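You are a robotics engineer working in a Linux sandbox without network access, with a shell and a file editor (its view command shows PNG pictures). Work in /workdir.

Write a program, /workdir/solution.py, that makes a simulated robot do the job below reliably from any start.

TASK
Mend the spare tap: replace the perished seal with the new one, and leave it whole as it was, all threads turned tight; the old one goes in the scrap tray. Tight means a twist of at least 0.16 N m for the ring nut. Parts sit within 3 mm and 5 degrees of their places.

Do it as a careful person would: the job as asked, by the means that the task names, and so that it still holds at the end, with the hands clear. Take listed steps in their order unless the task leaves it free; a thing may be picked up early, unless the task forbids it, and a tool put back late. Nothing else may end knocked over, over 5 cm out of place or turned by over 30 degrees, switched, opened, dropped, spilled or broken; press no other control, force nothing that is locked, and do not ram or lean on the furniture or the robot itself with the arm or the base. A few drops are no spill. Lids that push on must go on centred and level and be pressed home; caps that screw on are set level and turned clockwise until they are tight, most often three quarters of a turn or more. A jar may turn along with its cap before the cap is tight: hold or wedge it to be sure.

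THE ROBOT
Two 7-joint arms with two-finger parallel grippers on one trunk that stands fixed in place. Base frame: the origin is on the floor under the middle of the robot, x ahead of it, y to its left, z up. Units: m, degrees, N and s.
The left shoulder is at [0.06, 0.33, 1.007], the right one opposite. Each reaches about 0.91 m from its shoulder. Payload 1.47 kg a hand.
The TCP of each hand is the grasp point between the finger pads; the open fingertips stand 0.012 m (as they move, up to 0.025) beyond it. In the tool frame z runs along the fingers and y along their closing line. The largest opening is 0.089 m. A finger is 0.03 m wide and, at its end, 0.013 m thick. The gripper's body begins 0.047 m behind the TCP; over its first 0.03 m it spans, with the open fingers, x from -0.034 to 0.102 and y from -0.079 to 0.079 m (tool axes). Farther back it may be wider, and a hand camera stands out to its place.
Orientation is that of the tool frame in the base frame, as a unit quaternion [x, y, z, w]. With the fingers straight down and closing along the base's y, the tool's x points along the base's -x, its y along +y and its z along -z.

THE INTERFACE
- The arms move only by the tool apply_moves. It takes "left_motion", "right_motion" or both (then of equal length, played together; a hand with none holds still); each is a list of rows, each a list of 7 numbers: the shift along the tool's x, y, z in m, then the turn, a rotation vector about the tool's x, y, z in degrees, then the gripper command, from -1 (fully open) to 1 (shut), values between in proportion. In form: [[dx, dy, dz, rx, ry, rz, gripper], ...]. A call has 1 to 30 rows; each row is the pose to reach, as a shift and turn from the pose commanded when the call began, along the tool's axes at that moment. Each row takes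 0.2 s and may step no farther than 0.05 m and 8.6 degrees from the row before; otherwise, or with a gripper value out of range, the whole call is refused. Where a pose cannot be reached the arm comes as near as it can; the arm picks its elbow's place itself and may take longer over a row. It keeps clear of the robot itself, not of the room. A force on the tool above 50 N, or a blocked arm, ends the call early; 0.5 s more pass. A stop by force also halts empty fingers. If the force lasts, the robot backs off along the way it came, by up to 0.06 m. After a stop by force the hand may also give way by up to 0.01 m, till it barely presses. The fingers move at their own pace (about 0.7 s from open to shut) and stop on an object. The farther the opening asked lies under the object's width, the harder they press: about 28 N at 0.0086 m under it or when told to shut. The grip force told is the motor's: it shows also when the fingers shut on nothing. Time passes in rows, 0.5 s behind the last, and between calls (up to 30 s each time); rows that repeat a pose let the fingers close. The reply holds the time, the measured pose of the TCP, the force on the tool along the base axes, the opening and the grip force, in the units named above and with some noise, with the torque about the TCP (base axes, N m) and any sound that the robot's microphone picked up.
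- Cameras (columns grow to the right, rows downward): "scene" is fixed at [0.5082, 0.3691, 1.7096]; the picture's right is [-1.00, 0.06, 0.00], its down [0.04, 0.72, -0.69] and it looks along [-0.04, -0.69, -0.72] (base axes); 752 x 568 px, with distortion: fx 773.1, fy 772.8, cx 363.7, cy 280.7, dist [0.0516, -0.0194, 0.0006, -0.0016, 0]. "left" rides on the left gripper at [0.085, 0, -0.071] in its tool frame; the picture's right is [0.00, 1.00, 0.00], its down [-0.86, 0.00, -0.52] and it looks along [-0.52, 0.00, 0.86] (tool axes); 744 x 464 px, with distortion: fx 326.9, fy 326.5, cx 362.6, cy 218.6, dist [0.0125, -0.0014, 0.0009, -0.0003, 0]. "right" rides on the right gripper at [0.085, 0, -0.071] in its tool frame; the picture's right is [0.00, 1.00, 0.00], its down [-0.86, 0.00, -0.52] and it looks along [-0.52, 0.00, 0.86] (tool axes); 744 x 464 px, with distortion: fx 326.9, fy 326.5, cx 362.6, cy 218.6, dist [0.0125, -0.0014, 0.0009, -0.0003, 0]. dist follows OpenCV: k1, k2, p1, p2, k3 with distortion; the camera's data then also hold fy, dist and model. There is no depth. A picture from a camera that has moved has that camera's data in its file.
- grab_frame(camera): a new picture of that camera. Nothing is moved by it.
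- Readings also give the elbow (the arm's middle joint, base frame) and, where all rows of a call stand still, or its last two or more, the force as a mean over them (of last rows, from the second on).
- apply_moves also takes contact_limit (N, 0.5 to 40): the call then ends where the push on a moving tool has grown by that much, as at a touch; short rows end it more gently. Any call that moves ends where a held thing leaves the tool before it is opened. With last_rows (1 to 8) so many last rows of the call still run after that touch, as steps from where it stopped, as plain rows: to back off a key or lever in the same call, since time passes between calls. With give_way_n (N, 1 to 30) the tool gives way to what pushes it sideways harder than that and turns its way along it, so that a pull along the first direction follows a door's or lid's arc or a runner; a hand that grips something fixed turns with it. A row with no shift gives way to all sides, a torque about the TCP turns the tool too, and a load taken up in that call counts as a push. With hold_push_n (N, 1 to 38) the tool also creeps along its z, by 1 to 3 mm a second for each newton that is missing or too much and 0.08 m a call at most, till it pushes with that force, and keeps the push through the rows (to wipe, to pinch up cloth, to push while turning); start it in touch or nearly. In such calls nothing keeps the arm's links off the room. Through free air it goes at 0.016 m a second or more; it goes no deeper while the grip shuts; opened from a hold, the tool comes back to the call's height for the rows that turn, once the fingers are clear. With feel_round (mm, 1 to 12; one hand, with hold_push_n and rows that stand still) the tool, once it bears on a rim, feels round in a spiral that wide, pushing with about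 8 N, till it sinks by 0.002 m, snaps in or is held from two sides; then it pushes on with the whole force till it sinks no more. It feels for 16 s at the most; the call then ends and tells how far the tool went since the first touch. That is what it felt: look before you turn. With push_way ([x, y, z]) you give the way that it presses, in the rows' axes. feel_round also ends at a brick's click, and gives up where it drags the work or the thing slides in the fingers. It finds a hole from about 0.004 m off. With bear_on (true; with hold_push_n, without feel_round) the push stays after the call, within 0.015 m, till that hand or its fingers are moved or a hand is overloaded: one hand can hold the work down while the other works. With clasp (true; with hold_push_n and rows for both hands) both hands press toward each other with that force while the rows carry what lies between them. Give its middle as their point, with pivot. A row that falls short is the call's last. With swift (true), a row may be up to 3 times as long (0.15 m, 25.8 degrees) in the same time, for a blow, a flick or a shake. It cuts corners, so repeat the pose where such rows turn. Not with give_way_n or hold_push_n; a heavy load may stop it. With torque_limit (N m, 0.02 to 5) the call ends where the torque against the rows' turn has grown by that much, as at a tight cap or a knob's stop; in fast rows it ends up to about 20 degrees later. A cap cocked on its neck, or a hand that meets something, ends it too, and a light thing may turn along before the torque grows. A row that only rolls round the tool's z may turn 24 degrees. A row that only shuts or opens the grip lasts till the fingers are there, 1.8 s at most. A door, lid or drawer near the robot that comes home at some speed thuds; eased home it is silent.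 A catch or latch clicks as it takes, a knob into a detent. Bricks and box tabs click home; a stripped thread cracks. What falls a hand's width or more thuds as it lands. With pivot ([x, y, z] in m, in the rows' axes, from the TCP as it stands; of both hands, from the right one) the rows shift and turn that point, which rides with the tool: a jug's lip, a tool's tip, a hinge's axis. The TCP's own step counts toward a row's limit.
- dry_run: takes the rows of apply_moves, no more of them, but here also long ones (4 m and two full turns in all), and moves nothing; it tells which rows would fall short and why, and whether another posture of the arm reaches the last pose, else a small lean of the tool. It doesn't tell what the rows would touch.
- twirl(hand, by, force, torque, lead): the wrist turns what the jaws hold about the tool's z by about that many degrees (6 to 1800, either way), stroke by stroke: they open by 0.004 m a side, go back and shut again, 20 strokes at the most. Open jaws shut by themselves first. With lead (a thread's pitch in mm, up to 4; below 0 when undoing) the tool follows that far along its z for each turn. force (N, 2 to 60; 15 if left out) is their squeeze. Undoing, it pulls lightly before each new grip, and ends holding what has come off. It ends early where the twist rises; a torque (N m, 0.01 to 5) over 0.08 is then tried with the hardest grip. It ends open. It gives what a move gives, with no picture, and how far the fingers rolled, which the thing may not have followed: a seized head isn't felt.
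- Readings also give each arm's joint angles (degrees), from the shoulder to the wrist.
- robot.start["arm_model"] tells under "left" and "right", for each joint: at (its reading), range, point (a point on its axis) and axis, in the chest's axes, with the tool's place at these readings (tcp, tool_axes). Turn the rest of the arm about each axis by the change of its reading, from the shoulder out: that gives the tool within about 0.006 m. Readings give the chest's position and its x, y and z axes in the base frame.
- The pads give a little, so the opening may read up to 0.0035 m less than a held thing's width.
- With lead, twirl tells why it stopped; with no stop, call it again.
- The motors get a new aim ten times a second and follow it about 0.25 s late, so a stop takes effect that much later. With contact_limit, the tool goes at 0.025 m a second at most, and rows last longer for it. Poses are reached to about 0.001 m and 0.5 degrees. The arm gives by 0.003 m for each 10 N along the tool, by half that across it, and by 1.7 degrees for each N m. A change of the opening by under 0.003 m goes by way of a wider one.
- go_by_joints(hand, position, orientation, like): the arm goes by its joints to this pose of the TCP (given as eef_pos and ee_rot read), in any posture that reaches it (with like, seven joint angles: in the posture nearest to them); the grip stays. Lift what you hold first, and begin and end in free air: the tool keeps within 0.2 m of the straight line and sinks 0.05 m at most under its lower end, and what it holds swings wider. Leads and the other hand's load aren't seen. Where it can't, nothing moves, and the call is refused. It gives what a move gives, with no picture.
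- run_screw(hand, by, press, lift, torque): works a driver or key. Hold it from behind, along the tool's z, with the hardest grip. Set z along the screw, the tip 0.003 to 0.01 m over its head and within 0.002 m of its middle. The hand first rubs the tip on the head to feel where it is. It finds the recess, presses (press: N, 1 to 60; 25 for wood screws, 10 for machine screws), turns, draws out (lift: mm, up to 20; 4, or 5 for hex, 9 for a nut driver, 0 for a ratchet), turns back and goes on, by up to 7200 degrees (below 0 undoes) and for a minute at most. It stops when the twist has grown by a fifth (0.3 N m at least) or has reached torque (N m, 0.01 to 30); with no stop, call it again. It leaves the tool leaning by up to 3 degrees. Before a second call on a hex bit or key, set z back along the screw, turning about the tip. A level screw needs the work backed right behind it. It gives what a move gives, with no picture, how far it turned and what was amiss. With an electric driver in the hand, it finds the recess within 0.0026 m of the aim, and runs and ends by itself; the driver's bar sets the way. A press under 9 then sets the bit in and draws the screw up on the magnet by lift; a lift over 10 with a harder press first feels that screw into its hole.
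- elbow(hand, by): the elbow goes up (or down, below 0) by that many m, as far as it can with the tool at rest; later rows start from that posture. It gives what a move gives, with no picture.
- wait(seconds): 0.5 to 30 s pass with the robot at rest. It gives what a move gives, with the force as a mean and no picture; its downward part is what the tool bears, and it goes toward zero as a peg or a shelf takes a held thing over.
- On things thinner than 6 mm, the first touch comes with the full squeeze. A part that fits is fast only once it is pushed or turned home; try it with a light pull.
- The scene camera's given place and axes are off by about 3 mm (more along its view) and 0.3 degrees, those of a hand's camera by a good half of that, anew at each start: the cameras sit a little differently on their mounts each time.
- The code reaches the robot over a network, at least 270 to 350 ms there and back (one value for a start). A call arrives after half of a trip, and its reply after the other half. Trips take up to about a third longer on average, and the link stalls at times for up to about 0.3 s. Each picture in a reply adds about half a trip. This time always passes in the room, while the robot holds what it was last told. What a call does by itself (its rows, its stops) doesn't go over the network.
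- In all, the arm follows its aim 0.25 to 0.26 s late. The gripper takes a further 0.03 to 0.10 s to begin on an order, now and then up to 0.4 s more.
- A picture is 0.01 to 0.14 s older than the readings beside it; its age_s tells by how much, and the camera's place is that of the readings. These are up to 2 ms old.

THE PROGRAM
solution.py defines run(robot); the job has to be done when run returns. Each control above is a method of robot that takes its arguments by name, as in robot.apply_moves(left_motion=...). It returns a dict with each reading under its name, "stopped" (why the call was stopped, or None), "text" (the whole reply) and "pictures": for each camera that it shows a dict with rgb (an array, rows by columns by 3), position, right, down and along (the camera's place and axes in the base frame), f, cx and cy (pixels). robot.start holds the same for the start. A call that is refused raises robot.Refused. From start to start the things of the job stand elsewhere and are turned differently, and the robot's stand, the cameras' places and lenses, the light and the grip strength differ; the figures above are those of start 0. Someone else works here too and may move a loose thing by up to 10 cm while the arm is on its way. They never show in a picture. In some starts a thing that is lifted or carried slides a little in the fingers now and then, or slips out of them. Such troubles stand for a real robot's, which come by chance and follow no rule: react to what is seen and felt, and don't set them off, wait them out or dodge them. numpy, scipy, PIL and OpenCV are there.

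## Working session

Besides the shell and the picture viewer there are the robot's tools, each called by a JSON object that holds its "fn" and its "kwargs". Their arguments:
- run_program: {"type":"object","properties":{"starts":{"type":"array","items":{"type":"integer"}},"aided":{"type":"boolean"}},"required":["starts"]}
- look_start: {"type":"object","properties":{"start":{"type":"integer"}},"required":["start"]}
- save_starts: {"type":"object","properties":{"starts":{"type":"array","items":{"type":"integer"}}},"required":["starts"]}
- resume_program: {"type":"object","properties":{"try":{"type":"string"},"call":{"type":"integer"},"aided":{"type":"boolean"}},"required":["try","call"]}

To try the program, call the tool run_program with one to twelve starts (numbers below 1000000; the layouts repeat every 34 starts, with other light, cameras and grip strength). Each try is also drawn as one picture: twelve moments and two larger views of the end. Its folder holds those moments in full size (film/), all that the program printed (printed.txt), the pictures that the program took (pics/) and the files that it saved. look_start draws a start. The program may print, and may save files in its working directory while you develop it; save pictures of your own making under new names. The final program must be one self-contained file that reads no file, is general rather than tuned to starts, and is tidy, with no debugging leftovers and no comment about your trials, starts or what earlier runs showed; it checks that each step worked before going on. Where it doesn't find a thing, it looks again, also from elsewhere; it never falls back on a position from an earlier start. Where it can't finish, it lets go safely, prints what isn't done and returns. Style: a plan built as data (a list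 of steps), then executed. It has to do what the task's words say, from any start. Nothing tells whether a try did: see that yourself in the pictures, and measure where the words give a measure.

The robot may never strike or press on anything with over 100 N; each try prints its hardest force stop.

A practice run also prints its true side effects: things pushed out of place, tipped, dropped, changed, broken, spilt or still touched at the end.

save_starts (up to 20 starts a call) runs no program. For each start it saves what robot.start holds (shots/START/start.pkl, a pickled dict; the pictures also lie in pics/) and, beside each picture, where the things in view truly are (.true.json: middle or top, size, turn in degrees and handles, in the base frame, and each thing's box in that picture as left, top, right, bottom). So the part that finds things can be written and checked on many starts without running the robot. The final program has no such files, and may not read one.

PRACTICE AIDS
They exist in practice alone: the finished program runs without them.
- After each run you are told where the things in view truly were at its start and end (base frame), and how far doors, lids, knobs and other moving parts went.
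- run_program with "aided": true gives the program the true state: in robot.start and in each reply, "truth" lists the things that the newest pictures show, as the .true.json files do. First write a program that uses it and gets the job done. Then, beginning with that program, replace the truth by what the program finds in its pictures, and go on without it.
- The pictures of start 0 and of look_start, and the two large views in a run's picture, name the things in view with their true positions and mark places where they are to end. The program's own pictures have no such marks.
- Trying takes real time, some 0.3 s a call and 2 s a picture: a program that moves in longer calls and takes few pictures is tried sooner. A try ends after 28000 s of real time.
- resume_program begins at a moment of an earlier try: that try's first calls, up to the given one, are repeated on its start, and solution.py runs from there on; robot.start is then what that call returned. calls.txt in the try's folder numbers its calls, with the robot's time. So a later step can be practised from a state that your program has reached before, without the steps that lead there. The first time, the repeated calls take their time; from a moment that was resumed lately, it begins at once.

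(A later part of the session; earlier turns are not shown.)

```bash
cd /workdir && cat src/e_bench.py src/f_scout.py
```

```text
# ---------------------------------------------------------------- the bench

class Bench:
    """What is known of the things on the worktop, and how pictures put that right."""

    def __init__(self):
        self.parts, self.tap, self.tray = make_parts(), tap_body(), scrap_tray()
        self.worktop = None

    @property
    def axis(self):
        """The point of the worktop under the tap's post."""
        return self.tap.pose[:3, 3]

    def things(self, *but):
        every = self.tap, self.tray, *self.parts.values()
        return [thing for thing in every if thing not in but and thing.pose is not None]

    def columns(self, *but):
        return np.concatenate([thing.columns(thing.pose) for thing in self.things(*but)])

    def seat(self, part):
        return upright(self.axis + UP * part.seat, part.yaw)

    def height(self, part):
        return part.pose[2, 3] - self.axis[2]

    def off_axis(self, thing):
        return np.inf if thing.pose is None else np.hypot(*(thing.pose[:3, 3] - self.axis)[:2])

    def on_post(self, part):
        return self.off_axis(part) < 0.025 and self.height(part) > 0.05

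    def seated(self, part):
        """Whether the part lies level at its place; the nut may still be up on its thread."""
        slack = 0.0035 + THREAD_LENGTH * (part.name == "ring nut")
        return self.on_post(part) and tilt_of(part.pose) < 6 and self.height(part) < part.seat + slack

    def in_tray(self, part):
        offset = apply(np.linalg.inv(self.tray.pose), part.middle)
        return (abs(offset[:2]) < np.subtract(TRAY_HALF, 0.02)).all() and offset[2] < 0.015

    def screens(self, view, thing):
        """Everything else that may hide a thing in a view, as (shape, pose)."""
        return [(each.shape, each.pose) for each in self.things(thing)] + [(finger_shape(view.opening), view.hand)]

    def settle(self, views, thing, where, spread, axes=np.eye(3), shape=None):
        """Fits a thing near a pose; spread is the doubt in mm and degrees."""
        spread = np.multiply(spread, [0.001] * 3 + [1] * 3)
        return fit(views, shape or thing.shape, where, spread, lambda view: self.screens(view, thing), axes)

    def accept(self, thing, sightings, least=0.6):
        """Believes the best sighting if it is convincing."""
        note_sighting(thing, max(sightings, key=lambda sighting: sighting.merit, default=None))
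        convincing = [sighting for sighting in sightings if sighting.merit > least and sighting.edges > 0.55 * least]
        if convincing:
            thing.pose = max(convincing, key=lambda sighting: sighting.merit).pose
        return bool(convincing)

    # ------------------------------------------------------------ on the worktop

    def on_worktop(self, views, thing, where):
        """A sighting near a pose on the worktop; the thing may also lean on something."""
        turns = 0 if thing.round and abs(where[2, 2]) > 0.9 else 3
        flat = self.settle(views, thing, where, [2.5, 2.5, 0.7, 0, 0, turns])
        if flat.edges > 0.5 or flat.merit < 0.35:
            return flat
        leaning = self.settle(views, thing, raised(flat.pose, 0.003), [3, 3, 3, 8, 8, turns])
        return leaning if leaning.edges > flat.edges + 0.12 and self.possible(thing, leaning.pose) else flat

    def possible(self, thing, where):
        """Whether a thing can lie there: neither in the air, nor in the worktop, nor beyond its edge."""
        lowest = apply(where, thing.shape.faces)[..., 2].min() - self.axis[2]
        within = self.worktop is None or self.worktop.read(self.worktop.margin, apply(where, thing.shape.middle)) > -0.03
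        return within and -0.003 < lowest < 0.04

    def search(self, views, thing, starts, reach, step, count):
        """Whether the pictures show the thing within reach of one of these poses, leaving out all that is known."""
        def known(view):
            faces = np.concatenate([apply(where, shape.faces) for shape, where in self.screens(view, thing)])
            return faces[faces[..., 2].max(1) > self.axis[2] + 0.007]

        likely = candidates([view.without(known(view)) for view in views], thing.shape, starts, reach, step)
        likely = (where for where in likely if self.possible(thing, where))
        return self.accept(thing, [self.on_worktop(views, thing, where) for where in islice(likely, count)])

    def seek(self, views, thing, centre, reach):
        """Whether the pictures show the thing, lying in any way, round that point of the worktop."""
        views = [view for view in views if view.shows(centre)]
        starts = [upright(centre, yaw) @ rest for rest in thing.rests
                  for yaw in ([0] if thing.round and abs(rest[2, 2]) > 0.9 else range(0, 360, 6))]
        return bool(views) and self.search(views, thing, starts, reach, 0.005, 8)

    def confirm(self, views, thing):
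        """Whether the pictures show the thing where it is thought to be."""
        if self.on_post(thing):
            return self.accept(thing, [self.settle(views, thing, thing.pose, [0.7, 0.7, 1, 0, 0, 3 * (not thing.round)])])
        return thing.pose is not None and self.search(views, thing, [thing.pose], 0.008, 0.002, 1)

    # ------------------------------------------------------------ on the post

    def along_post(self, views, part):
        """Whether the pictures show the part on the post, at its place or caught higher up."""
        yaw, turns = (0, 0) if part.round else (bearing(part.pose[:3, 0]), 3)
        home = self.settle(views, part, upright(self.axis + UP * part.seat, yaw), [0.7, 0.7, 1, 0, 0, turns])
        starts = [upright(self.axis + UP * height, yaw) @ pose(axes=turn(heading(way) * tilt))
                  for height in np.arange(part.seat + 0.003, SPINDLE_TOP + 0.004, 0.004)
                  for tilt, way in ((0, 0), *product([15], range(0, 360, 60)))]
        caught = [self.settle(views, part, where, [1.5, 1.5, 2, 5, 5, turns])
                  for where in islice(candidates(views, part.shape, starts, 0.005), 4)]
        caught = [each for each in caught if each.merit > home.merit + 0.12 and each.pose[2, 3] > home.pose[2, 3] + 0.003]
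        return self.accept(part, [home, *caught])

    def sight_heading(self, views, part):
        """Whether the pictures show which way the seated spout or handle points."""
        starts = [self.seat(part) @ upright(0, yaw) for yaw in range(0, 360, 5)]
        where = next(candidates(views, part.shape, starts, 0))
        return self.accept(part, [self.settle(views, part, where, [0.7, 0.7, 0.7, 0, 0, 2])])

    def sight_post(self, view, held):
        """Moves the tap, with what is on it, to where this picture shows the top of its post."""
        top = UP * POST_TOP
        sighting = self.settle([view], self.tap, self.tap.pose, [1, 1, 0, 0.3, 0.3, 0])
        shift = (apply(sighting.pose, top) - apply(self.tap.pose, top)) * [1, 1, 0]
        note_post(self, shift, sighting)
        if sighting.edges > 0.25 and np.linalg.norm(shift) < 0.004:
            for thing in self.tap, *filter(self.on_post, self.things(self.tap, held)):
                thing.pose = pose(shift) @ thing.pose

    def in_fingers(self, view, part, gripped):
        """Whether the picture shows the held part, which may have slid or tipped from where it was gripped."""
        def settle(*spread):
            return self.settle([view], part, gripped, spread, view.hand[:3, :3], part.close_up)

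        turns = 2 * (not part.round)
        steady = settle(1.5, 0.7, 1, 0, 0, turns)
        sizes = [2.5] if steady.edges > 0.5 else [2.5, 5, 8]
        slid = [settle(size, 0.7, size, size / 2, 2 * size, turns * size / 2) for size in sizes]
        slid = [each for each in slid if each.edges > steady.edges + 0.03
                and np.linalg.norm(six_of(np.linalg.inv(steady.pose) @ each.pose) * ([1200] * 3 + [1] * 3)) > 4.2]
        return self.accept(part, [steady, *slid], least=0.53)

    def take_stock(self, views, stand):
        """Finds the tap with the parts on it and the things beside it, and maps the worktop."""
        parts = self.parts
        self.tap.pose = upright(stand)
        for name, spread in ("tap", 5), ("shroud", 1.5):
            thing = parts.get(name, self.tap)
            sighting = self.settle(views, thing, self.seat(thing), [spread, spread, 0, 0, 0, 0])
            self.tap.pose = raised(sighting.pose, -thing.seat)
        for part in parts.values():
            if part.round and part.name != "new seal":
                part.pose = self.seat(part)
        for part in parts["handle"], parts["spout"]:
            if not self.sight_heading(views, part):
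                raise Setback(f"the tap's {part.name} is not to be seen")
            part.yaw = bearing(part.pose[:3, 0])
            part.pose = self.seat(part)
        self.tap.pose = upright(self.axis, parts["spout"].yaw)
        points = grid(self.axis + UP * 0.008, 0.4, 0.004)
        for thing in self.tray, parts["new seal"]:
            shades = np.sort([view.sample(view.tints[thing.shape.colours[0]], points) for view in views], 0)
            peak = points.reshape(-1, 3)[blur(shades[-3], 5).argmax()]
            self.seek(views, thing, peak - UP * 0.008, 0.03)
        self.worktop = Worktop(views, self.axis)


# ---------------------------------------------------------------- finding room and finding things

@dataclass
class Option:
    """One way of doing something: the poses that the hand must take, and how its fingers stand."""

    cost: float
    hands: list
    width: float
    play: float = 0.014
    room: float = -np.inf


class Scout:
    """Moves the working arm about the bench without touching anything, and looks for things."""

    def __init__(self, robot):
        self.bench = Bench()
        self.arms = [Arm(robot, side) for side in ("left", "right")]
        self.held = self.hold = None    # the part in the fingers and its pose in the tool frame
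        self.width = 0.056              # of the part that the fingers hold, held last or are about to hold
        self.stances = []               # where pictures have been taken from
        self.choice = np.eye(4)         # the hand's pose that was chosen last
        self.failures = []              # the poses so chosen when the step in hand went wrong

    @property
    def wary(self):
        return bool(self.failures)

    def gaps(self, points, but=None):
        """How far each point is beside and above each column."""
        columns = self.bench.columns(but, self.held)
        return cdist(points[:, :2], columns[:, :2]) - columns[:, 2], points[:, None, 2] - columns[:, 3]

    def clearance(self, hand, opening, but):
        """The room round the hand; coming over ground that is merely unknown weighs less than meeting a thing."""
        points, worktop = apply(hand, hand_points(opening)), self.bench.worktop
        forearm = self.arm.wrist(hand) + self.arm.outward(hand) * 0.11
        unknown = worktop.read(worktop.headroom, np.r_[points, [forearm]]).min() - 0.01
        return min(np.maximum(*self.gaps(points, but)).min(), max(unknown, unknown / 5))

    def over(self, hand):
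        """The pose straight over this one from which the hand and its load can travel."""
        points = hand_points(self.width)
        if self.held:
            points = np.r_[points, apply(self.hold, self.held.shape.spots)]
        points = apply(hand, points)
        beside, above = self.gaps(points)
        floor = self.bench.axis[2] + 0.078 - points[:, 2].min()
        return raised(hand, max(floor, (0.009 - above[beside < 0.05]).max(initial=0)))

    def usable(self, hand):
        return self.arm.reaches(hand) and self.arm.reaches(self.over(hand))

    def strain(self, hand):
        """A small cost that keeps the arm away from its limits and the elbow in."""
        arm = self.arm
        sprawl = max(-hand[:3, 2] @ arm.outward(hand), 0)
        return (0.002 * (arm.twist(hand) / 180) ** 2 + 0.1 * max(arm.stretch(hand) - 0.53, 0)
                + 0.04 * sprawl ** 2 + 0.001 * max(25 - arm.bend(hand)[0], 0))

    def distrust(self, hand):
        """A cost for being like a pose that has led to a setback."""
        return sum(0.008 * np.exp(-(((hand - other) * [1, 1, 1, 12]) ** 2).sum()) for other in self.failures)

    def best(self, options, but, least=-np.inf):
        """The option that leaves the most room for the least cost; one without poses if none will do."""
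        ample, top, chosen = 0.015, -np.inf, Option(0, [], self.width)
        for option in sorted(options, key=lambda option: option.cost):
            if ample - option.cost <= top:
                break
            if all(map(self.usable, option.hands)):
                option.room = min(ample, *(self.clearance(hand, option.width + option.play, but) for hand in option.hands))
                worth = option.room + 3 * min(option.room, 0) - option.cost - self.distrust(option.hands[0])
                if worth > top and option.room > least:
                    top, chosen, self.choice = worth, option, option.hands[0]
        return chosen

    def travel(self, target):
        """Goes to a pose no higher than the things on the way make it necessary."""
        path = [self.arm.aim, *self.arm.between(self.arm.aim, target, 0.03)]
        level = np.array([each[2, 3] for each in path])
        needed = np.array([self.over(raised(each, self.bench.axis[2] - each[2, 3]))[2, 3] for each in path])
        needed[[0, -1]] = np.maximum(needed, level)[[0, -1]]
        heights = np.minimum(np.maximum.accumulate(needed), np.maximum.accumulate(needed[::-1])[::-1])
        way = [self.arm.drawn_in(raised(each, by)) for each, by in zip(path, heights - level)]
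        if heights[0] > level[0] + 0.002:
            self.arm.move(way[0])
        self.arm.glide(*way[1:], target, pace=0.02 if self.held else 0.04)

    def look(self):
        view = self.arm.look()
        self.stances.append(view.pose[:3, 3])
        if self.held:
            self.held.pose = view.hand @ self.hold
        return view

    def face(self, point, thing, leans=(0, 20, 40)):
        """Whether the camera could be brought to bear on that point, from a side not tried lately."""
        around = point + heading(np.arange(0, 360, 60)) * 0.045 + UP * 0.01
        ahead = np.array([0, -0.18, 1]) * (0.27 - 0.6 * (point - self.bench.axis)[2])
        options = []
        for yaw, lean in product(range(0, 360, 30), leans):
            hand = self.over(tool(point - apply(tool(0, yaw, lean) @ self.arm.camera, ahead), yaw, lean))
            eye = (hand @ self.arm.camera)[:3, 3]
            sights = np.linspace(around, eye, 25).reshape(-1, 3)
            blocked = (np.maximum(*self.gaps(sights, thing)).min(1) < 0).reshape(25, -1).any(0).mean()
            fresh = min([np.linalg.norm(eye - other) for other in self.stances[-5:]] + [0.12])
            options.append(Option(0.012 * blocked - 0.1 * fresh + 0.5 * self.strain(hand), [hand], self.width))
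        hands = self.best(options, None, 0.005).hands
        if hands:
            self.travel(hands[0])
        return bool(hands)

    def look_twice(self, point, thing, **how):
        return [self.look() for _ in range(2) if self.face(point, thing, **how)]

    def inspect(self, thing):
        """Whether a thing is where it is thought to be, or at least on the post if it was over that."""
        bench = self.bench
        if bench.confirm([self.look()], thing):
            return True
        if bench.off_axis(thing) > 0.06 or bench.height(thing) < 0.05:
            return False
        views = self.look_twice(bench.axis + UP * 0.12, thing, leans=(0, 55))
        return bool(views) and bench.along_post(views, thing)

    def hunt(self, thing):
        """Looks over ever farther patches of the worktop, from two sides each."""
        bench = self.bench
        last = bench.axis if thing.pose is None else np.r_[thing.middle[:2], bench.axis[2]]
        patches = sorted(grid(last, 0.4, 0.2).reshape(-1, 3), key=lambda patch: np.linalg.norm(patch - last))
        for patch in patches[:21]:
            if bench.worktop.read(bench.worktop.margin, patch) > -0.08:
                if bench.seek(self.look_twice(patch, thing), thing, patch, 0.125):
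                    return
        if not bench.seated(thing):
            raise Loss(f"the {thing.name} is nowhere to be seen")

    def locate(self, thing):
        if self.bench.seated(thing) and not self.wary:
            self.bench.sight_post(self.look(), None)
        elif not self.inspect(thing):
            self.hunt(thing)

    def arrive(self, thing, choose):
        """Goes over the hand's pose chosen for a thing, and chooses anew if the thing turns out to be elsewhere."""
        for _ in range(4):
            hand, was = choose(), thing.pose
            self.travel(self.over(hand))
            self.locate(thing)
            if abs(apply(thing.pose, thing.shape.spots) - apply(was, thing.shape.spots)).max() < 0.008:
                hand = thing.pose @ np.linalg.inv(was) @ hand
                self.travel(self.over(hand))
                return hand
        raise Setback(f"the {thing.name} is hard to make out")
```

```bash
cd /workdir && cat src/g_handler.py
```

```text
# ---------------------------------------------------------------- handling the parts

class Handler(Scout):
    """Takes parts up and puts them down, by sight and by touch."""

    def __init__(self, robot):
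        super().__init__(robot)
        self.first_hold = None      # the part's pose in the tool frame when it was gripped
        self.makeshift = False      # whether the grip is only good for standing the part up again
        self.berth = None           # the pose on the worktop that is kept for the spout

    def hand_for(self, where):
        """The hand's pose that has the held part at that pose."""
        return where @ np.linalg.inv(self.hold)

    @staticmethod
    def landing(part, hold, width):
        """The most upright pose on a level floor in which the hand can leave a part, and the tilt that remains."""
        goal = hold[:3, :3] @ part.rests[0][2, :3]
        ups = np.r_[[goal], unit(grid(-UP, 2.0, 0.2).reshape(-1, 3))]
        room = (hand_points(width) @ ups.T).min(0) - (apply(hold, part.shape.spots) @ ups.T).min(0)
        tilts = np.degrees(np.arccos(np.clip(ups @ goal, -1, 1)))
        index = np.argmin(tilts + 1e3 * (ups[:, 2] > -0.45) + 1e5 * np.maximum(-0.002 - room, 0))
        return lying(part.shape, -ups[index] @ hold[:3, :3])[0], tilts[index]

    def choose_grip(self, part):
        """The hand's pose for taking a part up; the fingers open for it with the next move."""
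        def options(cost, width, hands):
            if apply(hands[0], hand_points(width))[:, 2].min() > self.bench.axis[2]:
                for play, extra in (0.018, 0), (0.009, 0.006):
                    yield Option(cost + 0.2 * self.strain(hands[0]) + extra, hands, width, play)

        def proper():
            places = [part.pose] + ([] if part.round else [self.bench.seat(part)])
            for cost, grip in grips(part):
                yield from options(cost, part.width, [place @ grip for place in places])

        def makeshift():
            for width, grip in pinches(part):
                if (part.pose @ grip)[2, 2] < -0.5 and self.arm.reaches(part.pose @ grip):
                    yield from options(3e-4 * self.landing(part, np.linalg.inv(grip), width)[1], width, [part.pose @ grip])

        chosen, self.makeshift = self.best([] if part.tipped else proper(), part), False
        if chosen.room < -0.002 and not self.bench.seated(part):
            other = self.best(makeshift(), part)
            if other.room > chosen.room + 0.002:
                chosen, self.makeshift = other, True
        if not chosen.hands:
            raise Setback(f"the {part.name} is out of reach")
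        self.width = chosen.width
        self.arm.ask_opening(chosen.width + chosen.play)
        return chosen.hands[0]

    def choose_spot(self, part, hold, rest):
        """The hand's pose that leaves a part so held on bare worktop, well apart from everything else."""
        bench, spout = self.bench, self.bench.parts["spout"]
        kept_free = [] if part is spout else [spout.columns(bench.seat(spout)), spout.columns(self.berth)]
        columns, bulk = np.concatenate([bench.columns(part), *kept_free]), np.array(part.bulk)

        def margin(points):
            return bench.worktop.read(bench.worktop.margin, points)

        def space(points):
            beside = cdist(points[:, :2], columns[:, :2]) - columns[:, 2]
            return np.minimum(beside.min(1), margin(points) - 0.015)

        def options(indices):
            for index, yaw in product(indices, np.arange(0, 360, 30) + 13 * len(self.failures)):
                stand = upright(spots[index], yaw) @ rest
                hands = [stand @ grip]
                if not part.round and tilt_of(rest) < 40:
                    hands.append(upright(spots[index], bearing(stand[:3, 0])) @ part.rests[0] @ next_grip)
                if all(map(self.arm.reaches, hands)) and self.arm.stretch(raised(hands[0], 0.15)) < 0.635:
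                    room = (space(apply(stand, bulk[:, [0, 1, 3]])) - bulk[:, 2]).min()
                    if room > 0.012:
                        cost = costs[index] + 0.2 * max(roomy - room, 0) + 0.5 * self.strain(hands[0])
                        yield Option(cost, hands, part.width, 0.018)

        grip, next_grip = np.linalg.inv(hold), next(grips(part))[1]
        roomy = 0.055 if tilt_of(rest) < 40 else 0.11
        spots = grid(bench.axis, 0.36, 0.015).reshape(-1, 3)
        spots = spots[space(spots) > 0.025]
        far = np.linalg.norm((spots - self.arm.shoulder)[:, :2], axis=1) - 0.58
        costs = (0.05 * np.linalg.norm(spots - bench.axis, axis=1) + 0.1 * np.maximum(far, 0)
                 + 0.1 * np.maximum(0.15 - margin(spots), 0))
        likely = np.argsort(costs + 0.2 * np.maximum(roomy + 0.025 - space(spots), 0))
        for start in range(0, len(likely), 300):
            for hand in self.best(options(likely[start:start + 300]), part, 0.002).hands:
                return hand
        raise Setback(f"there is no room for the {part.name}")

    def keep_berth(self):
        """Keeps a place free for the spout, which needs the most room and comes off late."""
        spout = self.bench.parts["spout"]
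        hold = np.linalg.inv(next(grips(spout))[1])
        self.berth = self.choose_spot(spout, hold, spout.rests[0]) @ hold

    def choose_drop(self, part):
        """The hand's pose that leaves the held ring in the tray, dipped if the hand would meet the rim."""
        middle, options = self.bench.tray.pose[:3, 3] + UP * TRAY_FLOOR, []
        for yaw, dip in product(range(0, 360, 15), range(0, 50, 10)):
            across = self.hand_for(upright(0, yaw))[:3, 1]
            stand = pose(middle + UP * part.width / 2 * np.sin(np.radians(dip)), turn(-across * dip) @ turn(UP * yaw))
            options.append(Option(dip * 1e-4 + self.strain(self.hand_for(stand)), [self.hand_for(stand)], self.width))
        chosen = self.best(options, part)
        if not chosen.hands:
            raise Setback("the scrap tray is out of reach")
        return chosen.hands[0]

    # ------------------------------------------------------------ gripping and letting go

    @property
    def gripping(self):
        return max(self.width - 0.007, 0.001) < self.arm.opening < self.width + 0.004

    def close_on(self, part, hand):
        """Shuts the fingers, which centre the part between them."""
        self.arm.set_opening(0)
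        if not self.gripping:
            raise Setback(f"the fingers missed the {part.name}")
        self.held, self.hold = part, np.linalg.inv(self.arm.measured) @ part.pose
        self.hold[1, 3] = (np.linalg.inv(hand) @ part.pose)[1, 3]
        self.first_hold = self.hold

    def grip(self, part):
        hand = self.arrive(part, lambda: self.choose_grip(part))
        if self.arm.aim[2, 3] > hand[2, 3] + 0.06 and self.clearance(hand, self.width + 0.018, part) > 0:
            self.arm.move(raised(hand, 0.045), rest=0)
        if self.arm.feel(hand, 4) and self.arm.aim[2, 3] > hand[2, 3] + 0.003:
            raise Setback(f"something is in the way of the {part.name}")
        self.close_on(part, hand)

    def check_hold(self):
        self.held.pose = self.arm.measured @ self.hold
        if not self.gripping:
            raise Setback(f"the {self.held.name} slipped out of the fingers")

    def measure_hold(self):
        """Sees how the part lies in the fingers; gives the picture."""
        self.check_hold()
        view = self.look()
        if self.bench.in_fingers(view, self.held, view.hand @ self.first_hold):
            self.hold = np.linalg.inv(view.hand) @ self.held.pose
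        pads = UP * (fingertip(self.width) - 0.005)
        slide = self.hold @ np.linalg.inv(self.first_hold)
        self.makeshift |= np.linalg.norm(apply(slide, pads) - pads) > 0.007 or np.linalg.norm(six_of(slide)[3:]) > 20
        note_hold(self, view)
        return view

    def release(self):
        part, self.held = self.held, None
        part.pose = self.arm.measured @ self.hold
        self.arm.set_opening(self.width + 0.014)
        if self.makeshift:
            self.arm.move(self.arm.aim @ pose(UP * -0.035), pace=0.015)
        self.arm.move(self.over(self.arm.aim), pace=0.02)

    def set_down(self, hand):
        """Lowers the held part from over that pose of the hand until it touches, and lets go."""
        self.arm.move(raised(hand, 0.018), pace=0.02, rest=0)
        self.arm.feel(raised(hand, -0.008), 2.5)
        self.check_hold()
        if self.arm.aim[2, 3] > hand[2, 3] + 0.0055 and len(self.failures) < 3:
            raise Setback(f"the {self.held.name} touches down too early")
        self.release()

    def put_aside(self, part):
        rest, tilt = self.landing(part, self.hold, self.width)
        hand = self.choose_spot(part, self.hold, rest)
        self.travel(self.over(hand))
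        self.set_down(hand)
        if tilt > 10:
            self.hunt(part)
        else:
            self.locate(part)

    # ------------------------------------------------------------ along the post

    def held_fast(self, pull):
        """Whether the gripped part resists a pull."""
        return self.arm.feel(raised(self.arm.aim, 0.008), pull)

    def centre_by_touch(self):
        """Brings the held part's bore midway between the places where it touches the post."""
        for way in heading(swing_and_yaw(self.arm.aim)[1] + np.array([0, 90])):
            start, touches = self.arm.aim, []
            for side in 1, -1:
                self.arm.feel(pose(way * side * 0.006) @ start, 1.5, 0.001)
                touches.append((self.arm.measured - start)[:3, 3] @ way)
            note("   touches", np.multiply(touches, 1000))
            self.arm.move(pose(way * np.mean(touches)) @ start)

    def lift(self, part):
        if not self.bench.on_post(part):
            self.arm.move(self.over(self.arm.aim), pace=0.015)
            return
        for _ in range(3):
            if not self.arm.slide(self.over(self.arm.aim), 30 if part.snaps else 5):
                return
            self.arm.feel(raised(self.arm.aim, -0.003), 3, 0.001)
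            self.centre_by_touch()
        raise Setback(f"the {part.name} catches on the post")

    def line_up(self, part, height):
        """Brings the held part over the post, by a picture that shows both; gives the hand's pose at that height."""
        def hand_at(yaw):
            return self.hand_for(upright(self.bench.axis + UP * height, yaw))

        yaws = range(0, 360, 15) if part.round else [part.yaw]
        chosen = self.best([Option(self.strain(hand_at(yaw)), [hand_at(yaw)], self.width) for yaw in yaws], part)
        if not chosen.hands:
            self.makeshift = True
            raise Setback(f"the {part.name} cannot be put on in this grip")
        yaw, top = bearing((chosen.hands[0] @ self.hold)[:3, 0]), self.over(chosen.hands[0])
        beside = [self.over(pose(heading(swing_and_yaw(top)[1] + side) * 0.055) @ top) for side in (90, -90)]
        self.travel(min(beside, key=self.arm.stretch))
        self.bench.sight_post(self.measure_hold(), part)
        if self.makeshift:
            raise Setback(f"the {part.name} has shifted in the fingers")
        self.arm.move(self.over(hand_at(yaw)), pace=0.02)
        return hand_at(yaw)

    def thread_on(self, part, height):
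        """Lowers the held part over the post to that height; where it catches, the hand feels for the way."""
        hand = self.line_up(part, height)
        note_aim(self, hand)
        for _ in range(4):
            self.arm.feel(raised(hand, -0.004), 3, 0.002)
            short = (self.arm.measured - hand)[2, 3]
            if short < 0.0032:
                break
            self.arm.feel_round(8 if part.snaps else 4)
            hand = raised(self.arm.aim, (hand - self.arm.aim)[2, 3])
            if (self.arm.aim - hand)[2, 3] > short - 0.0015:
                break
        note_aim(self, hand)
        self.check_hold()
        if self.bench.height(part) > height + 0.0032:
            raise Setback(f"the {part.name} catches on the post")

    def press_home(self, part):
        """Pushes, and harder if no snap is heard; the arm's give makes some 2 N of each millimetre."""
        for depth in 0.004, 0.009:
            start = self.arm.aim
            self.arm.move(raised(start, -depth), pace=0.002)
            self.arm.move(raised(start, -0.001), pace=0.002, rest=1)
            if self.arm.snapped:
                return
        raise Setback(f"the {part.name} does not snap on")

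    # ------------------------------------------------------------ the thread

    def rewind(self, nut, end, height):
        """Lets go of the nut, rolls the wrist to one end of its range and grips again with the fingertips so high."""
        self.held = None
        self.arm.set_opening(nut.width + 0.012)
        self.arm.roll(end * self.arm.ROLL_LIMIT - self.arm.wrist_roll)
        nut.pose = upright(self.bench.axis + UP * self.bench.height(nut))
        hand = tool(self.bench.axis + UP * (height + fingertip(nut.width)), swing_and_yaw(self.arm.aim)[1])
        self.arm.move(hand)
        self.close_on(nut, hand)

    def unscrew(self, nut):
        for stroke in range(12):
            if not self.held_fast(6):
                return
            self.rewind(nut, 1, self.bench.height(nut) + nut.bite)
            if stroke == 0:
                self.arm.roll(-20, pace=2)
            degrees = -self.arm.ROLL_LIMIT - self.arm.wrist_roll
            self.arm.roll(degrees, degrees / 360 * THREAD_PITCH)
            nut.pose = raised(nut.pose, -degrees / 360 * THREAD_PITCH)
        raise Setback("the ring nut does not come free")

    def snug(self):
        """Turns on by small steps; tells whether the twist rises well beyond what tight means."""
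        twists = []
        while len(twists) < 20 and self.arm.wrist_roll < self.arm.ROLL_LIMIT + 2:
            self.arm.roll(2)
            twists.append(self.arm.reading("torque")[2])
            if len(twists) > 1 and not 0.06 < np.mean(twists[-2:]) < 1.5 * TIGHT:
                return np.mean(twists[-2:]) > TIGHT
        return len(twists) > 10 and np.mean(twists[-6:]) > 1.2 * TIGHT

    def screw_on(self, nut):
        """One stroke, slow near the thread's end; tells whether the nut has come tight."""
        self.rewind(nut, -1, nut.seat + 0.0045)
        for _ in range(8):
            start = self.arm.wrist_roll
            if start > self.arm.ROLL_LIMIT - 25:
                break
            pace = 23 if self.bench.height(nut) > nut.seat + 0.0035 else 6.2
            degrees = min(self.arm.ROLL_LIMIT - start, 27.5 * pace)
            stopped = self.arm.roll(degrees, pace=pace, hold_push_n=3, torque_limit=0.1)
            nut.pose = raised(nut.pose, (start - self.arm.wrist_roll) / 360 * THREAD_PITCH)
            if stopped and self.snug():
                return True
        return False
```

```bash
cd /workdir && cat src/h_job.py; cat dev/hooks.py dev/faults.py dev/faultlist.py
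```

```text
# ---------------------------------------------------------------- the job

class Job(Handler):
    """The steps of the repair. Each checks its own result, and can be begun again after a setback."""

    # ahead of the tap, to its left and over it (m); the hand's twist and lean (degrees)
    VIEWPOINTS = [(-0.05, -0.19, 0.28, 0, 28), (-0.05, 0, 0.28, 0, 28), (-0.03, 0.14, 0.28, 0, 28),
                  (-0.03, 0, 0.24, -90, 0), (-0.03, 0, 0.24, 90, 0), (-0.03, 0, 0.24, 160, 0)]

    def __init__(self, robot):
        super().__init__(robot)
        self.first_views = [View(picture) for picture in robot.start["pictures"].values()]

    def find_tap(self):
        """Roughly where the tap's stand is; if the first pictures do not show it, both hands look round."""
        for twist in 90, 0, -90, None:
            stand = find_stand(self.first_views)
            if stand is not None or twist is None:
                break
            for arm in self.arms:
                arm.move(tool(arm.aim[:3, 3], arm.azimuth(arm.aim[:3, 3]) + twist, 20), rest=3)
                self.first_views.append(arm.look())
        if stand is None:
            raise Setback("the tap is nowhere to be seen")
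        return stand

    def survey(self):
        """Takes the nearer arm for the work, and with its camera takes stock of the bench."""
        stand, bench = self.find_tap(), self.bench
        arm, idle = sorted(self.arms, key=lambda arm: np.linalg.norm(arm.shoulder - stand))
        rests = [idle.shoulder + heading(idle.azimuth(idle.aim[:3, 3]) - idle.hand_sign * by) * 0.28 for by in range(0, 120, 5)]
        rest = next((each for each in rests if np.linalg.norm((each - stand)[:2]) > 0.47), rests[-1])
        idle.move(tool(np.r_[rest[:2], idle.aim[2, 3]], idle.azimuth(rest) + idle.twist(idle.aim)), pace=0.04, rest=0)
        self.arm, views, azimuth = arm, [], arm.azimuth(stand)
        arm.unfold(tool(arm.shoulder * [1, 1, 0] + heading(azimuth) * 0.40 + UP * (stand[2] + 0.33), azimuth, 12))
        for ahead, left, height, twist, lean in self.VIEWPOINTS:
            position = stand + heading(azimuth) * ahead + heading(azimuth + 90) * left + UP * height
            target = arm.drawn_in(tool(position, arm.azimuth(position) + twist + 20 * self.wary * (twist < 100), lean))
            arm.glide(target, pace=0.04, rest=3)
            views.append(arm.look())
        arm.mount, level = calibrate(views, stand)
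        bench.take_stock(views, np.r_[stand[:2], level])
        bench.worktop.complete(bench.columns(), arm.shoulder)
        for thing in bench.tray, bench.parts["new seal"]:
            if thing.pose is None:
                self.hunt(thing)
                bench.worktop.complete(bench.columns(), arm.shoulder)
        self.keep_berth()

    def pick(self, part):
        """Gets a part into the fingers and clear of everything, from wherever it is."""
        if self.held is not part:
            self.grip(part)
            if part.name == "ring nut" and self.bench.on_post(part):
                self.unscrew(part)
            self.lift(part)
        self.measure_hold()

    def fetch(self, part):
        """Picks a part up in a proper grip, standing it up first if need be."""
        for _ in range(5):
            self.pick(part)
            if not self.makeshift:
                return
            self.put_aside(part)
        raise Setback(f"the {part.name} will not stand upright")

    def take_off(self, part):
        self.pick(part)
        self.put_aside(part)
        if part.tipped:
            raise Setback(f"the {part.name} is not standing up")

    def scrap(self, part):
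        tray = self.bench.tray
        if self.held is None and self.bench.in_tray(part):
            self.face(tray.middle, part, leans=(10, 25, 40))
            self.locate(tray)
        else:
            self.fetch(part)
            self.set_down(self.arrive(tray, lambda: self.choose_drop(part)))
            part.pose = upright(np.r_[part.middle[:2], self.bench.axis[2] + TRAY_FLOOR])
        self.locate(part)
        if not self.bench.in_tray(part):
            raise Setback(f"the {part.name} is not in the tray")

    def put_on(self, part):
        """The new seal is let go below the thread and slides the last bit, as the palm would meet the spindle."""
        sits = part.seat + THREAD_LENGTH * (part.name == "ring nut")
        self.fetch(part)
        self.arm.snapped = False
        self.thread_on(part, POST_TOP - 0.0295 if part.name == "new seal" else sits)
        if part.snaps:
            self.press_home(part)
        self.release()
        part.pose = raised(self.bench.seat(part), sits - part.seat)
        self.inspect(part)
        if not self.bench.seated(part):
            raise Setback(f"the {part.name} is not down on its seat")

    def tighten(self, nut):
        if self.held or not self.bench.seated(nut):
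            self.put_on(nut)
        self.grip(nut)
        tight = any(self.screw_on(nut) for _ in range(12))
        self.release()
        nut.pose = self.bench.seat(nut)
        self.inspect(nut)
        if self.bench.height(nut) > nut.seat + 0.0045:
            self.take_off(nut)
            raise Setback("the ring nut does not run down its thread")
        if not tight:
            raise Setback("the ring nut does not come tight")

    def straighten(self, part):
        """Swings the spout or the handle back to where it pointed, should it have turned."""
        for _ in range(3):
            views = self.look_twice(part.middle, part)
            if not (views and self.bench.sight_heading(views, part)):
                raise Setback(f"the {part.name} is hard to make out")
            off = wrap(bearing(part.pose[:3, 0]) - part.yaw)
            note("   heading off", off)
            if abs(off) < 2.5:
                return
            self.grip(part)
            offs = np.linspace(off, 0, int(abs(off) / 4) + 2)[1:]
            self.arm.move(*(self.hand_for(self.bench.seat(part) @ upright(0, each)) for each in offs), contact_limit=12)
            self.release()
        raise Setback(f"the {part.name} does not stay straight")

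    def stand_back(self):
        azimuth = self.arm.azimuth(self.bench.axis)
        self.travel(tool(self.arm.shoulder * [1, 1, 0] + heading(azimuth) * 0.33 + UP * (self.bench.axis[2] + 0.32), azimuth))

    def recover(self, part=None):
        """Gets the hand clear, with its part if that is still in the fingers and comes along; else finds the part."""
        if self.bench.worktop is None:
            return
        self.makeshift |= len(self.failures) % 3 == 0      # time for a fresh grip
        if self.held and not self.gripping:
            self.held.pose, self.held = self.arm.measured @ self.hold, None
        if self.held is None:
            self.arm.set_opening(self.width + 0.014)
            self.arm.move(self.arm.drawn_in(self.over(self.arm.aim)), pace=0.02)
        elif self.arm.slide(self.arm.drawn_in(self.over(self.arm.aim)), 10):
            self.release()
        if part and self.held is None:
            self.locate(part)

    def give_up(self):
        """Puts down what the hand holds and takes the hand away."""
        if self.held and len(self.failures) < 3:
            self.put_aside(self.held)
        if self.held:
            self.arm.feel(raised(self.arm.aim, -0.01 - self.bench.height(self.held)), 2.5)
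            self.release()
        if self.bench.worktop is not None:
            self.stand_back()


PLAN = [
    ("look the bench over", Job.survey),
    ("take the handle off", Job.take_off, "handle"),
    ("take the shroud off", Job.take_off, "shroud"),
    ("undo the ring nut", Job.take_off, "ring nut"),
    ("take the slip ring off", Job.take_off, "slip ring"),
    ("take the spout off", Job.take_off, "spout"),
    ("put the old seal in the scrap tray", Job.scrap, "old seal"),
    ("fit the new seal", Job.put_on, "new seal"),
    ("put the spout back", Job.put_on, "spout"),
    ("put the slip ring back", Job.put_on, "slip ring"),
    ("put the ring nut back", Job.put_on, "ring nut"),
    ("turn the ring nut tight", Job.tighten, "ring nut"),
    ("see that the spout points as before", Job.straighten, "spout"),
    ("put the shroud back", Job.put_on, "shroud"),
    ("put the handle back", Job.put_on, "handle"),
    ("see that the handle points as before", Job.straighten, "handle"),
    ("see that the old seal is still in the tray", Job.scrap, "old seal"),
    ("take the hand away", Job.stand_back),
]
GOES = 10


def carry_out(robot, job, words, step, *names):
    """Whether a step got done, at the first go or a later one."""
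    job.failures, parts = [], [job.bench.parts[name] for name in names]
    while len(job.failures) < GOES:
        note("STEP", words, len(job.failures))
        try:
            if job.wary or step is Job.give_up:
                job.recover(*parts)
            step(job, *parts)
            return True
        except (Setback, robot.Refused) as trouble:
            print(f"Setback ({words}): {trouble}")
            job.failures += [job.choice] * (5 if isinstance(trouble, Loss) else 1)
    return False


def run(robot):
    job = Job(robot)
    for index, step in enumerate(PLAN):
        if not carry_out(robot, job, *step):
            carry_out(robot, job, "let go safely", Job.give_up)
            print("Not done:", "; ".join(words for words, *_ in PLAN[index:]))
            return
    print("The tap is mended.")


# ---- dev hooks
import pickle, time, builtins
np.set_printoptions(precision=4, suppress=True, linewidth=220)
TRUE = {'handle': 'tap handle', 'shroud': 'tap shroud', 'ring nut': 'ring nut', 'slip ring': 'slip ring', 'spout': 'swivel spout', 'old seal': 'perished seal', 'new seal': 'new seal', 'scrap tray': 'scrap tray'}
OFF = {'handle': [.034, 0, .0165], 'spout': [.0635, 0, .033], 'scrap tray': [0, 0, .011]}
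THINGS, SHOTS, CALLS, JOB, AXIS = {}, [], [0], [None], []
def note(*a):
    with open('log.txt', 'a') as f: builtins.print(*a, file=f)
def print(*a):
    note('!!', *a); builtins.print(f'#{CALLS[0]}', ' '.join(map(str, a))[:130])
def true_err(thing, P):
    t = THINGS.get(TRUE.get(thing.name))
    if not t: return None, None
    return (apply(P, np.array(OFF.get(thing.name, [0, 0, thing.bulk[0][3] / 2]))) - t['centre']) * 1000, t.get('tilt')
def note_sighting(thing, s):
    if s is None: return note('   sight', thing.name, None)
    e, tilt = true_err(thing, s.pose)
    note('   sight', thing.name, s.pose[:3, 3], f't{tilt_of(s.pose):.0f} y{bearing(s.pose[:3, 0]):.1f}', np.round([s.edges, s.colour, s.visible, s.merit], 2), *([] if e is None else ['err', e.round(1), f'T{tilt}']))
def note_post(b, shift, s):
    e = (b.axis + shift)[:2] - AXIS if AXIS else np.zeros(2)
    note('   post', (shift[:2] * 1000).round(1), np.round([s.edges, s.colour, s.visible], 2), 'err', (e * 1000).round(1))
def note_hold(job, view):
    slide = six_of(job.hold @ np.linalg.inv(job.first_hold)); d = (job.hold - job.first_hold)[:3, 3] * 1000
    note('   hold', job.held.name, d.round(1), slide[3:].round(1), job.makeshift)
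def note_aim(job, hand):
    note('   aim', ((job.arm.measured - hand)[:3, 3] * 1000).round(1))
class Proxy:
    def __init__(s, robot): s._r = robot; s.start = robot.start; s.Refused = robot.Refused
    def __getattr__(s, name):
        def call(**kw):
            r = getattr(s._r, name)(**kw); CALLS[0] += 1; j = JOB[0]
            if name == 'grab_frame':
                THINGS.clear(); THINGS.update({t['name']: t for t in r.get('truth', [])})
                if not AXIS and 'perished seal' in THINGS: AXIS[:] = THINGS['perished seal']['centre'][:2]
                h = kw['camera']
                SHOTS.append(dict(hand=pose(r[h + '_eef_pos'], Rotation.from_quat(r[h + '_ee_rot']).as_matrix()) if h + '_eef_pos' in r else None, call=CALLS[0], camera=kw['camera'], truth=dict(THINGS), mount=j.arm.mount, nominal=j.arm.camera, op=j.arm.opening, held=j.held and j.held.name, hold=j.hold,
                                  poses={t.name: t.pose for t in j.bench.things()}, yaws={n: p.yaw for n, p in j.bench.parts.items()}))
                pickle.dump(SHOTS, open('shots.pkl', 'wb')); note(CALLS[0], 'pic', len(SHOTS) - 1)
            elif name != 'dry_run':
                h = kw.get('hand') or ('left' if 'left_motion' in kw else 'right'); rows = kw.get(h + '_motion', [])
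                M = pose(r[h + '_eef_pos'], Rotation.from_quat(r[h + '_ee_rot']).as_matrix()); sw, yaw = swing_and_yaw(M)
                extra = [l[:70] for l in r['text'].split('\n') if not l.startswith(('left_', 'right_', 'chest', 'clock', 'left joints', 'right joints', 'stops so far'))]
                note(CALLS[0], f"[{r['clock']:.0f}]", len(rows), ''.join(k[0] for k in kw if not k.endswith('motion')), M[:3, 3], f'y{yaw:.0f} l{np.linalg.norm(sw):.0f}', 'F', np.round(r.get(h + '_mean force', r[h + '_force']), 1), 'T', r[h + '_torque'][2], 'op', r[h + '_opening'], 'q', np.round(r[h + '_joint angles']).astype(int), *extra)
            return r
        return call
_init = Job.__init__
def _dev_init(self, robot): _init(self, robot); JOB[0] = self
Job.__init__ = _dev_init
_run = run
def run(robot):
    try: _run(Proxy(robot))
    except SystemExit: print('exit')
    except Exception as e:
        import traceback; note(traceback.format_exc()); print('CRASH', repr(e)[:150])


# ---- dev: induced troubles
import os
try: START = int(os.getcwd().rsplit('start', 1)[1].split('/')[0])
except Exception: START = -1
AIM = {139: {'handle': 2}, 142: {'shroud': 2}}
DROP = {}
exec(open('/workdir/dev/faultlist.py').read())
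_line_up = Handler.line_up
def _bad_line_up(self, part, height):
    hand = _line_up(self, part, height)
    if len(self.failures) < AIM.get(START, {}).get(part.name, 0):
        hand = pose([0.0021, -0.0021, 0]) @ hand; note('INDUCED aim'); self.arm.move(self.over(hand))
    return hand
Handler.line_up = _bad_line_up
_travel, SEEN = Scout.travel, {}
def _bad_travel(self, target):
    if self.held:
        n = SEEN[self.held.name] = SEEN.get(self.held.name, 0) + 1
        share = DROP.get(START, {}).get((self.held.name, n))
        if share is not None:
            path = [self.arm.aim, *self.arm.between(self.arm.aim, target, 0.01)]; mid = path[int(share * (len(path) - 1))]
            _travel(self, raised(mid, max(0, self.over(mid)[2, 3] - mid[2, 3])))
            note('INDUCED drop'); self.arm.set_opening(self.width + 0.012); self.arm.set_opening(0)
            raise Setback('the held thing left the tool (induced)')
    _travel(self, target)
Scout.travel = _bad_travel
_dice = np.random.default_rng(START)
_count = {}
def drill(job, part):
    job.fetch(part)
    if not job.wary:
        n = _count[part.name] = _count.get(part.name, 0) + 1
        hand = job.choose_spot(part, job.hold, part.rests[0]); low = raised(hand, 0.17)
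        if n % 2:
            for _ in range(300):
                axes = turn(UP * _dice.random() * 360) @ hand[:3, :3] @ turn([_dice.choice([-58, 58]), 0, 0] if part.name != 'shroud' else [0, 60, 0])
                low = pose(hand[:3, 3], axes); pts = apply(low, np.r_[hand_points(job.width), apply(job.hold, part.shape.spots)])
                low = raised(low, 0.92 - pts[:, 2].min())
                if job.usable(low) and job.strain(low) < 0.01 and job.clearance(low, job.width, part) > 0.012: break
            else: low = raised(hand, 0.17)
        job.travel(job.over(low)); job.arm.move(low); note('INDUCED drop'); job.arm.set_opening(job.width + 0.025); job.arm.move(job.arm.aim @ pose(UP * -0.04)); job.arm.set_opening(0)
        raise Setback('induced drop')
    job.put_aside(part)
for _after, _name, _n in DRILL.get(START, []):
    _k = [w for w, *_ in PLAN].index(_after) + 1
    if _name is None: del PLAN[_k:-1]
    else: PLAN[_k:_k] = [('drill ' + _name, drill, _name)] * _n
def onoff(job, part):
    job.put_on(part)
def offon(job, part):
    job.take_off(part)
if START in SKEW:
    _line_up2, _lift = Handler.line_up, Handler.lift
    def _skew_line_up(self, part, height):
        hand = _line_up2(self, part, height)
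        if not self.wary:
            d = heading(_dice.random() * 360) * SKEW[START] * _dice.random() ** 0.5; hand = pose(d) @ hand; note('INDUCED aim', d * 1000); self.arm.move(self.over(hand))
        return hand
    def _skew_lift(self, part):
        if not self.wary and self.bench.on_post(part) and part.name in ('spout', 'old seal'):
            d = heading(_dice.random() * 360) * SKEW[START] * _dice.random() ** 0.5; note('INDUCED skew', d * 1000); self.arm.feel(pose(d) @ self.arm.aim, 3)
        _lift(self, part)
    Handler.line_up, Handler.lift = _skew_line_up, _skew_lift
for _after, _name, _n in AGAIN.get(START, []):
    _k = [w for w, *_ in PLAN].index(_after) + 1
    PLAN[_k:_k] = [('again on ' + _name, onoff, _name), ('again off ' + _name, offon, _name)] * _n
AIM = {}; DROP = {}; DRILL = {}
SKEW = {171: 0.002, 172: 0.002}
AGAIN = {171: [('take the spout off', 'spout', 3)], 172: [('take the spout off', 'spout', 3)]}
```

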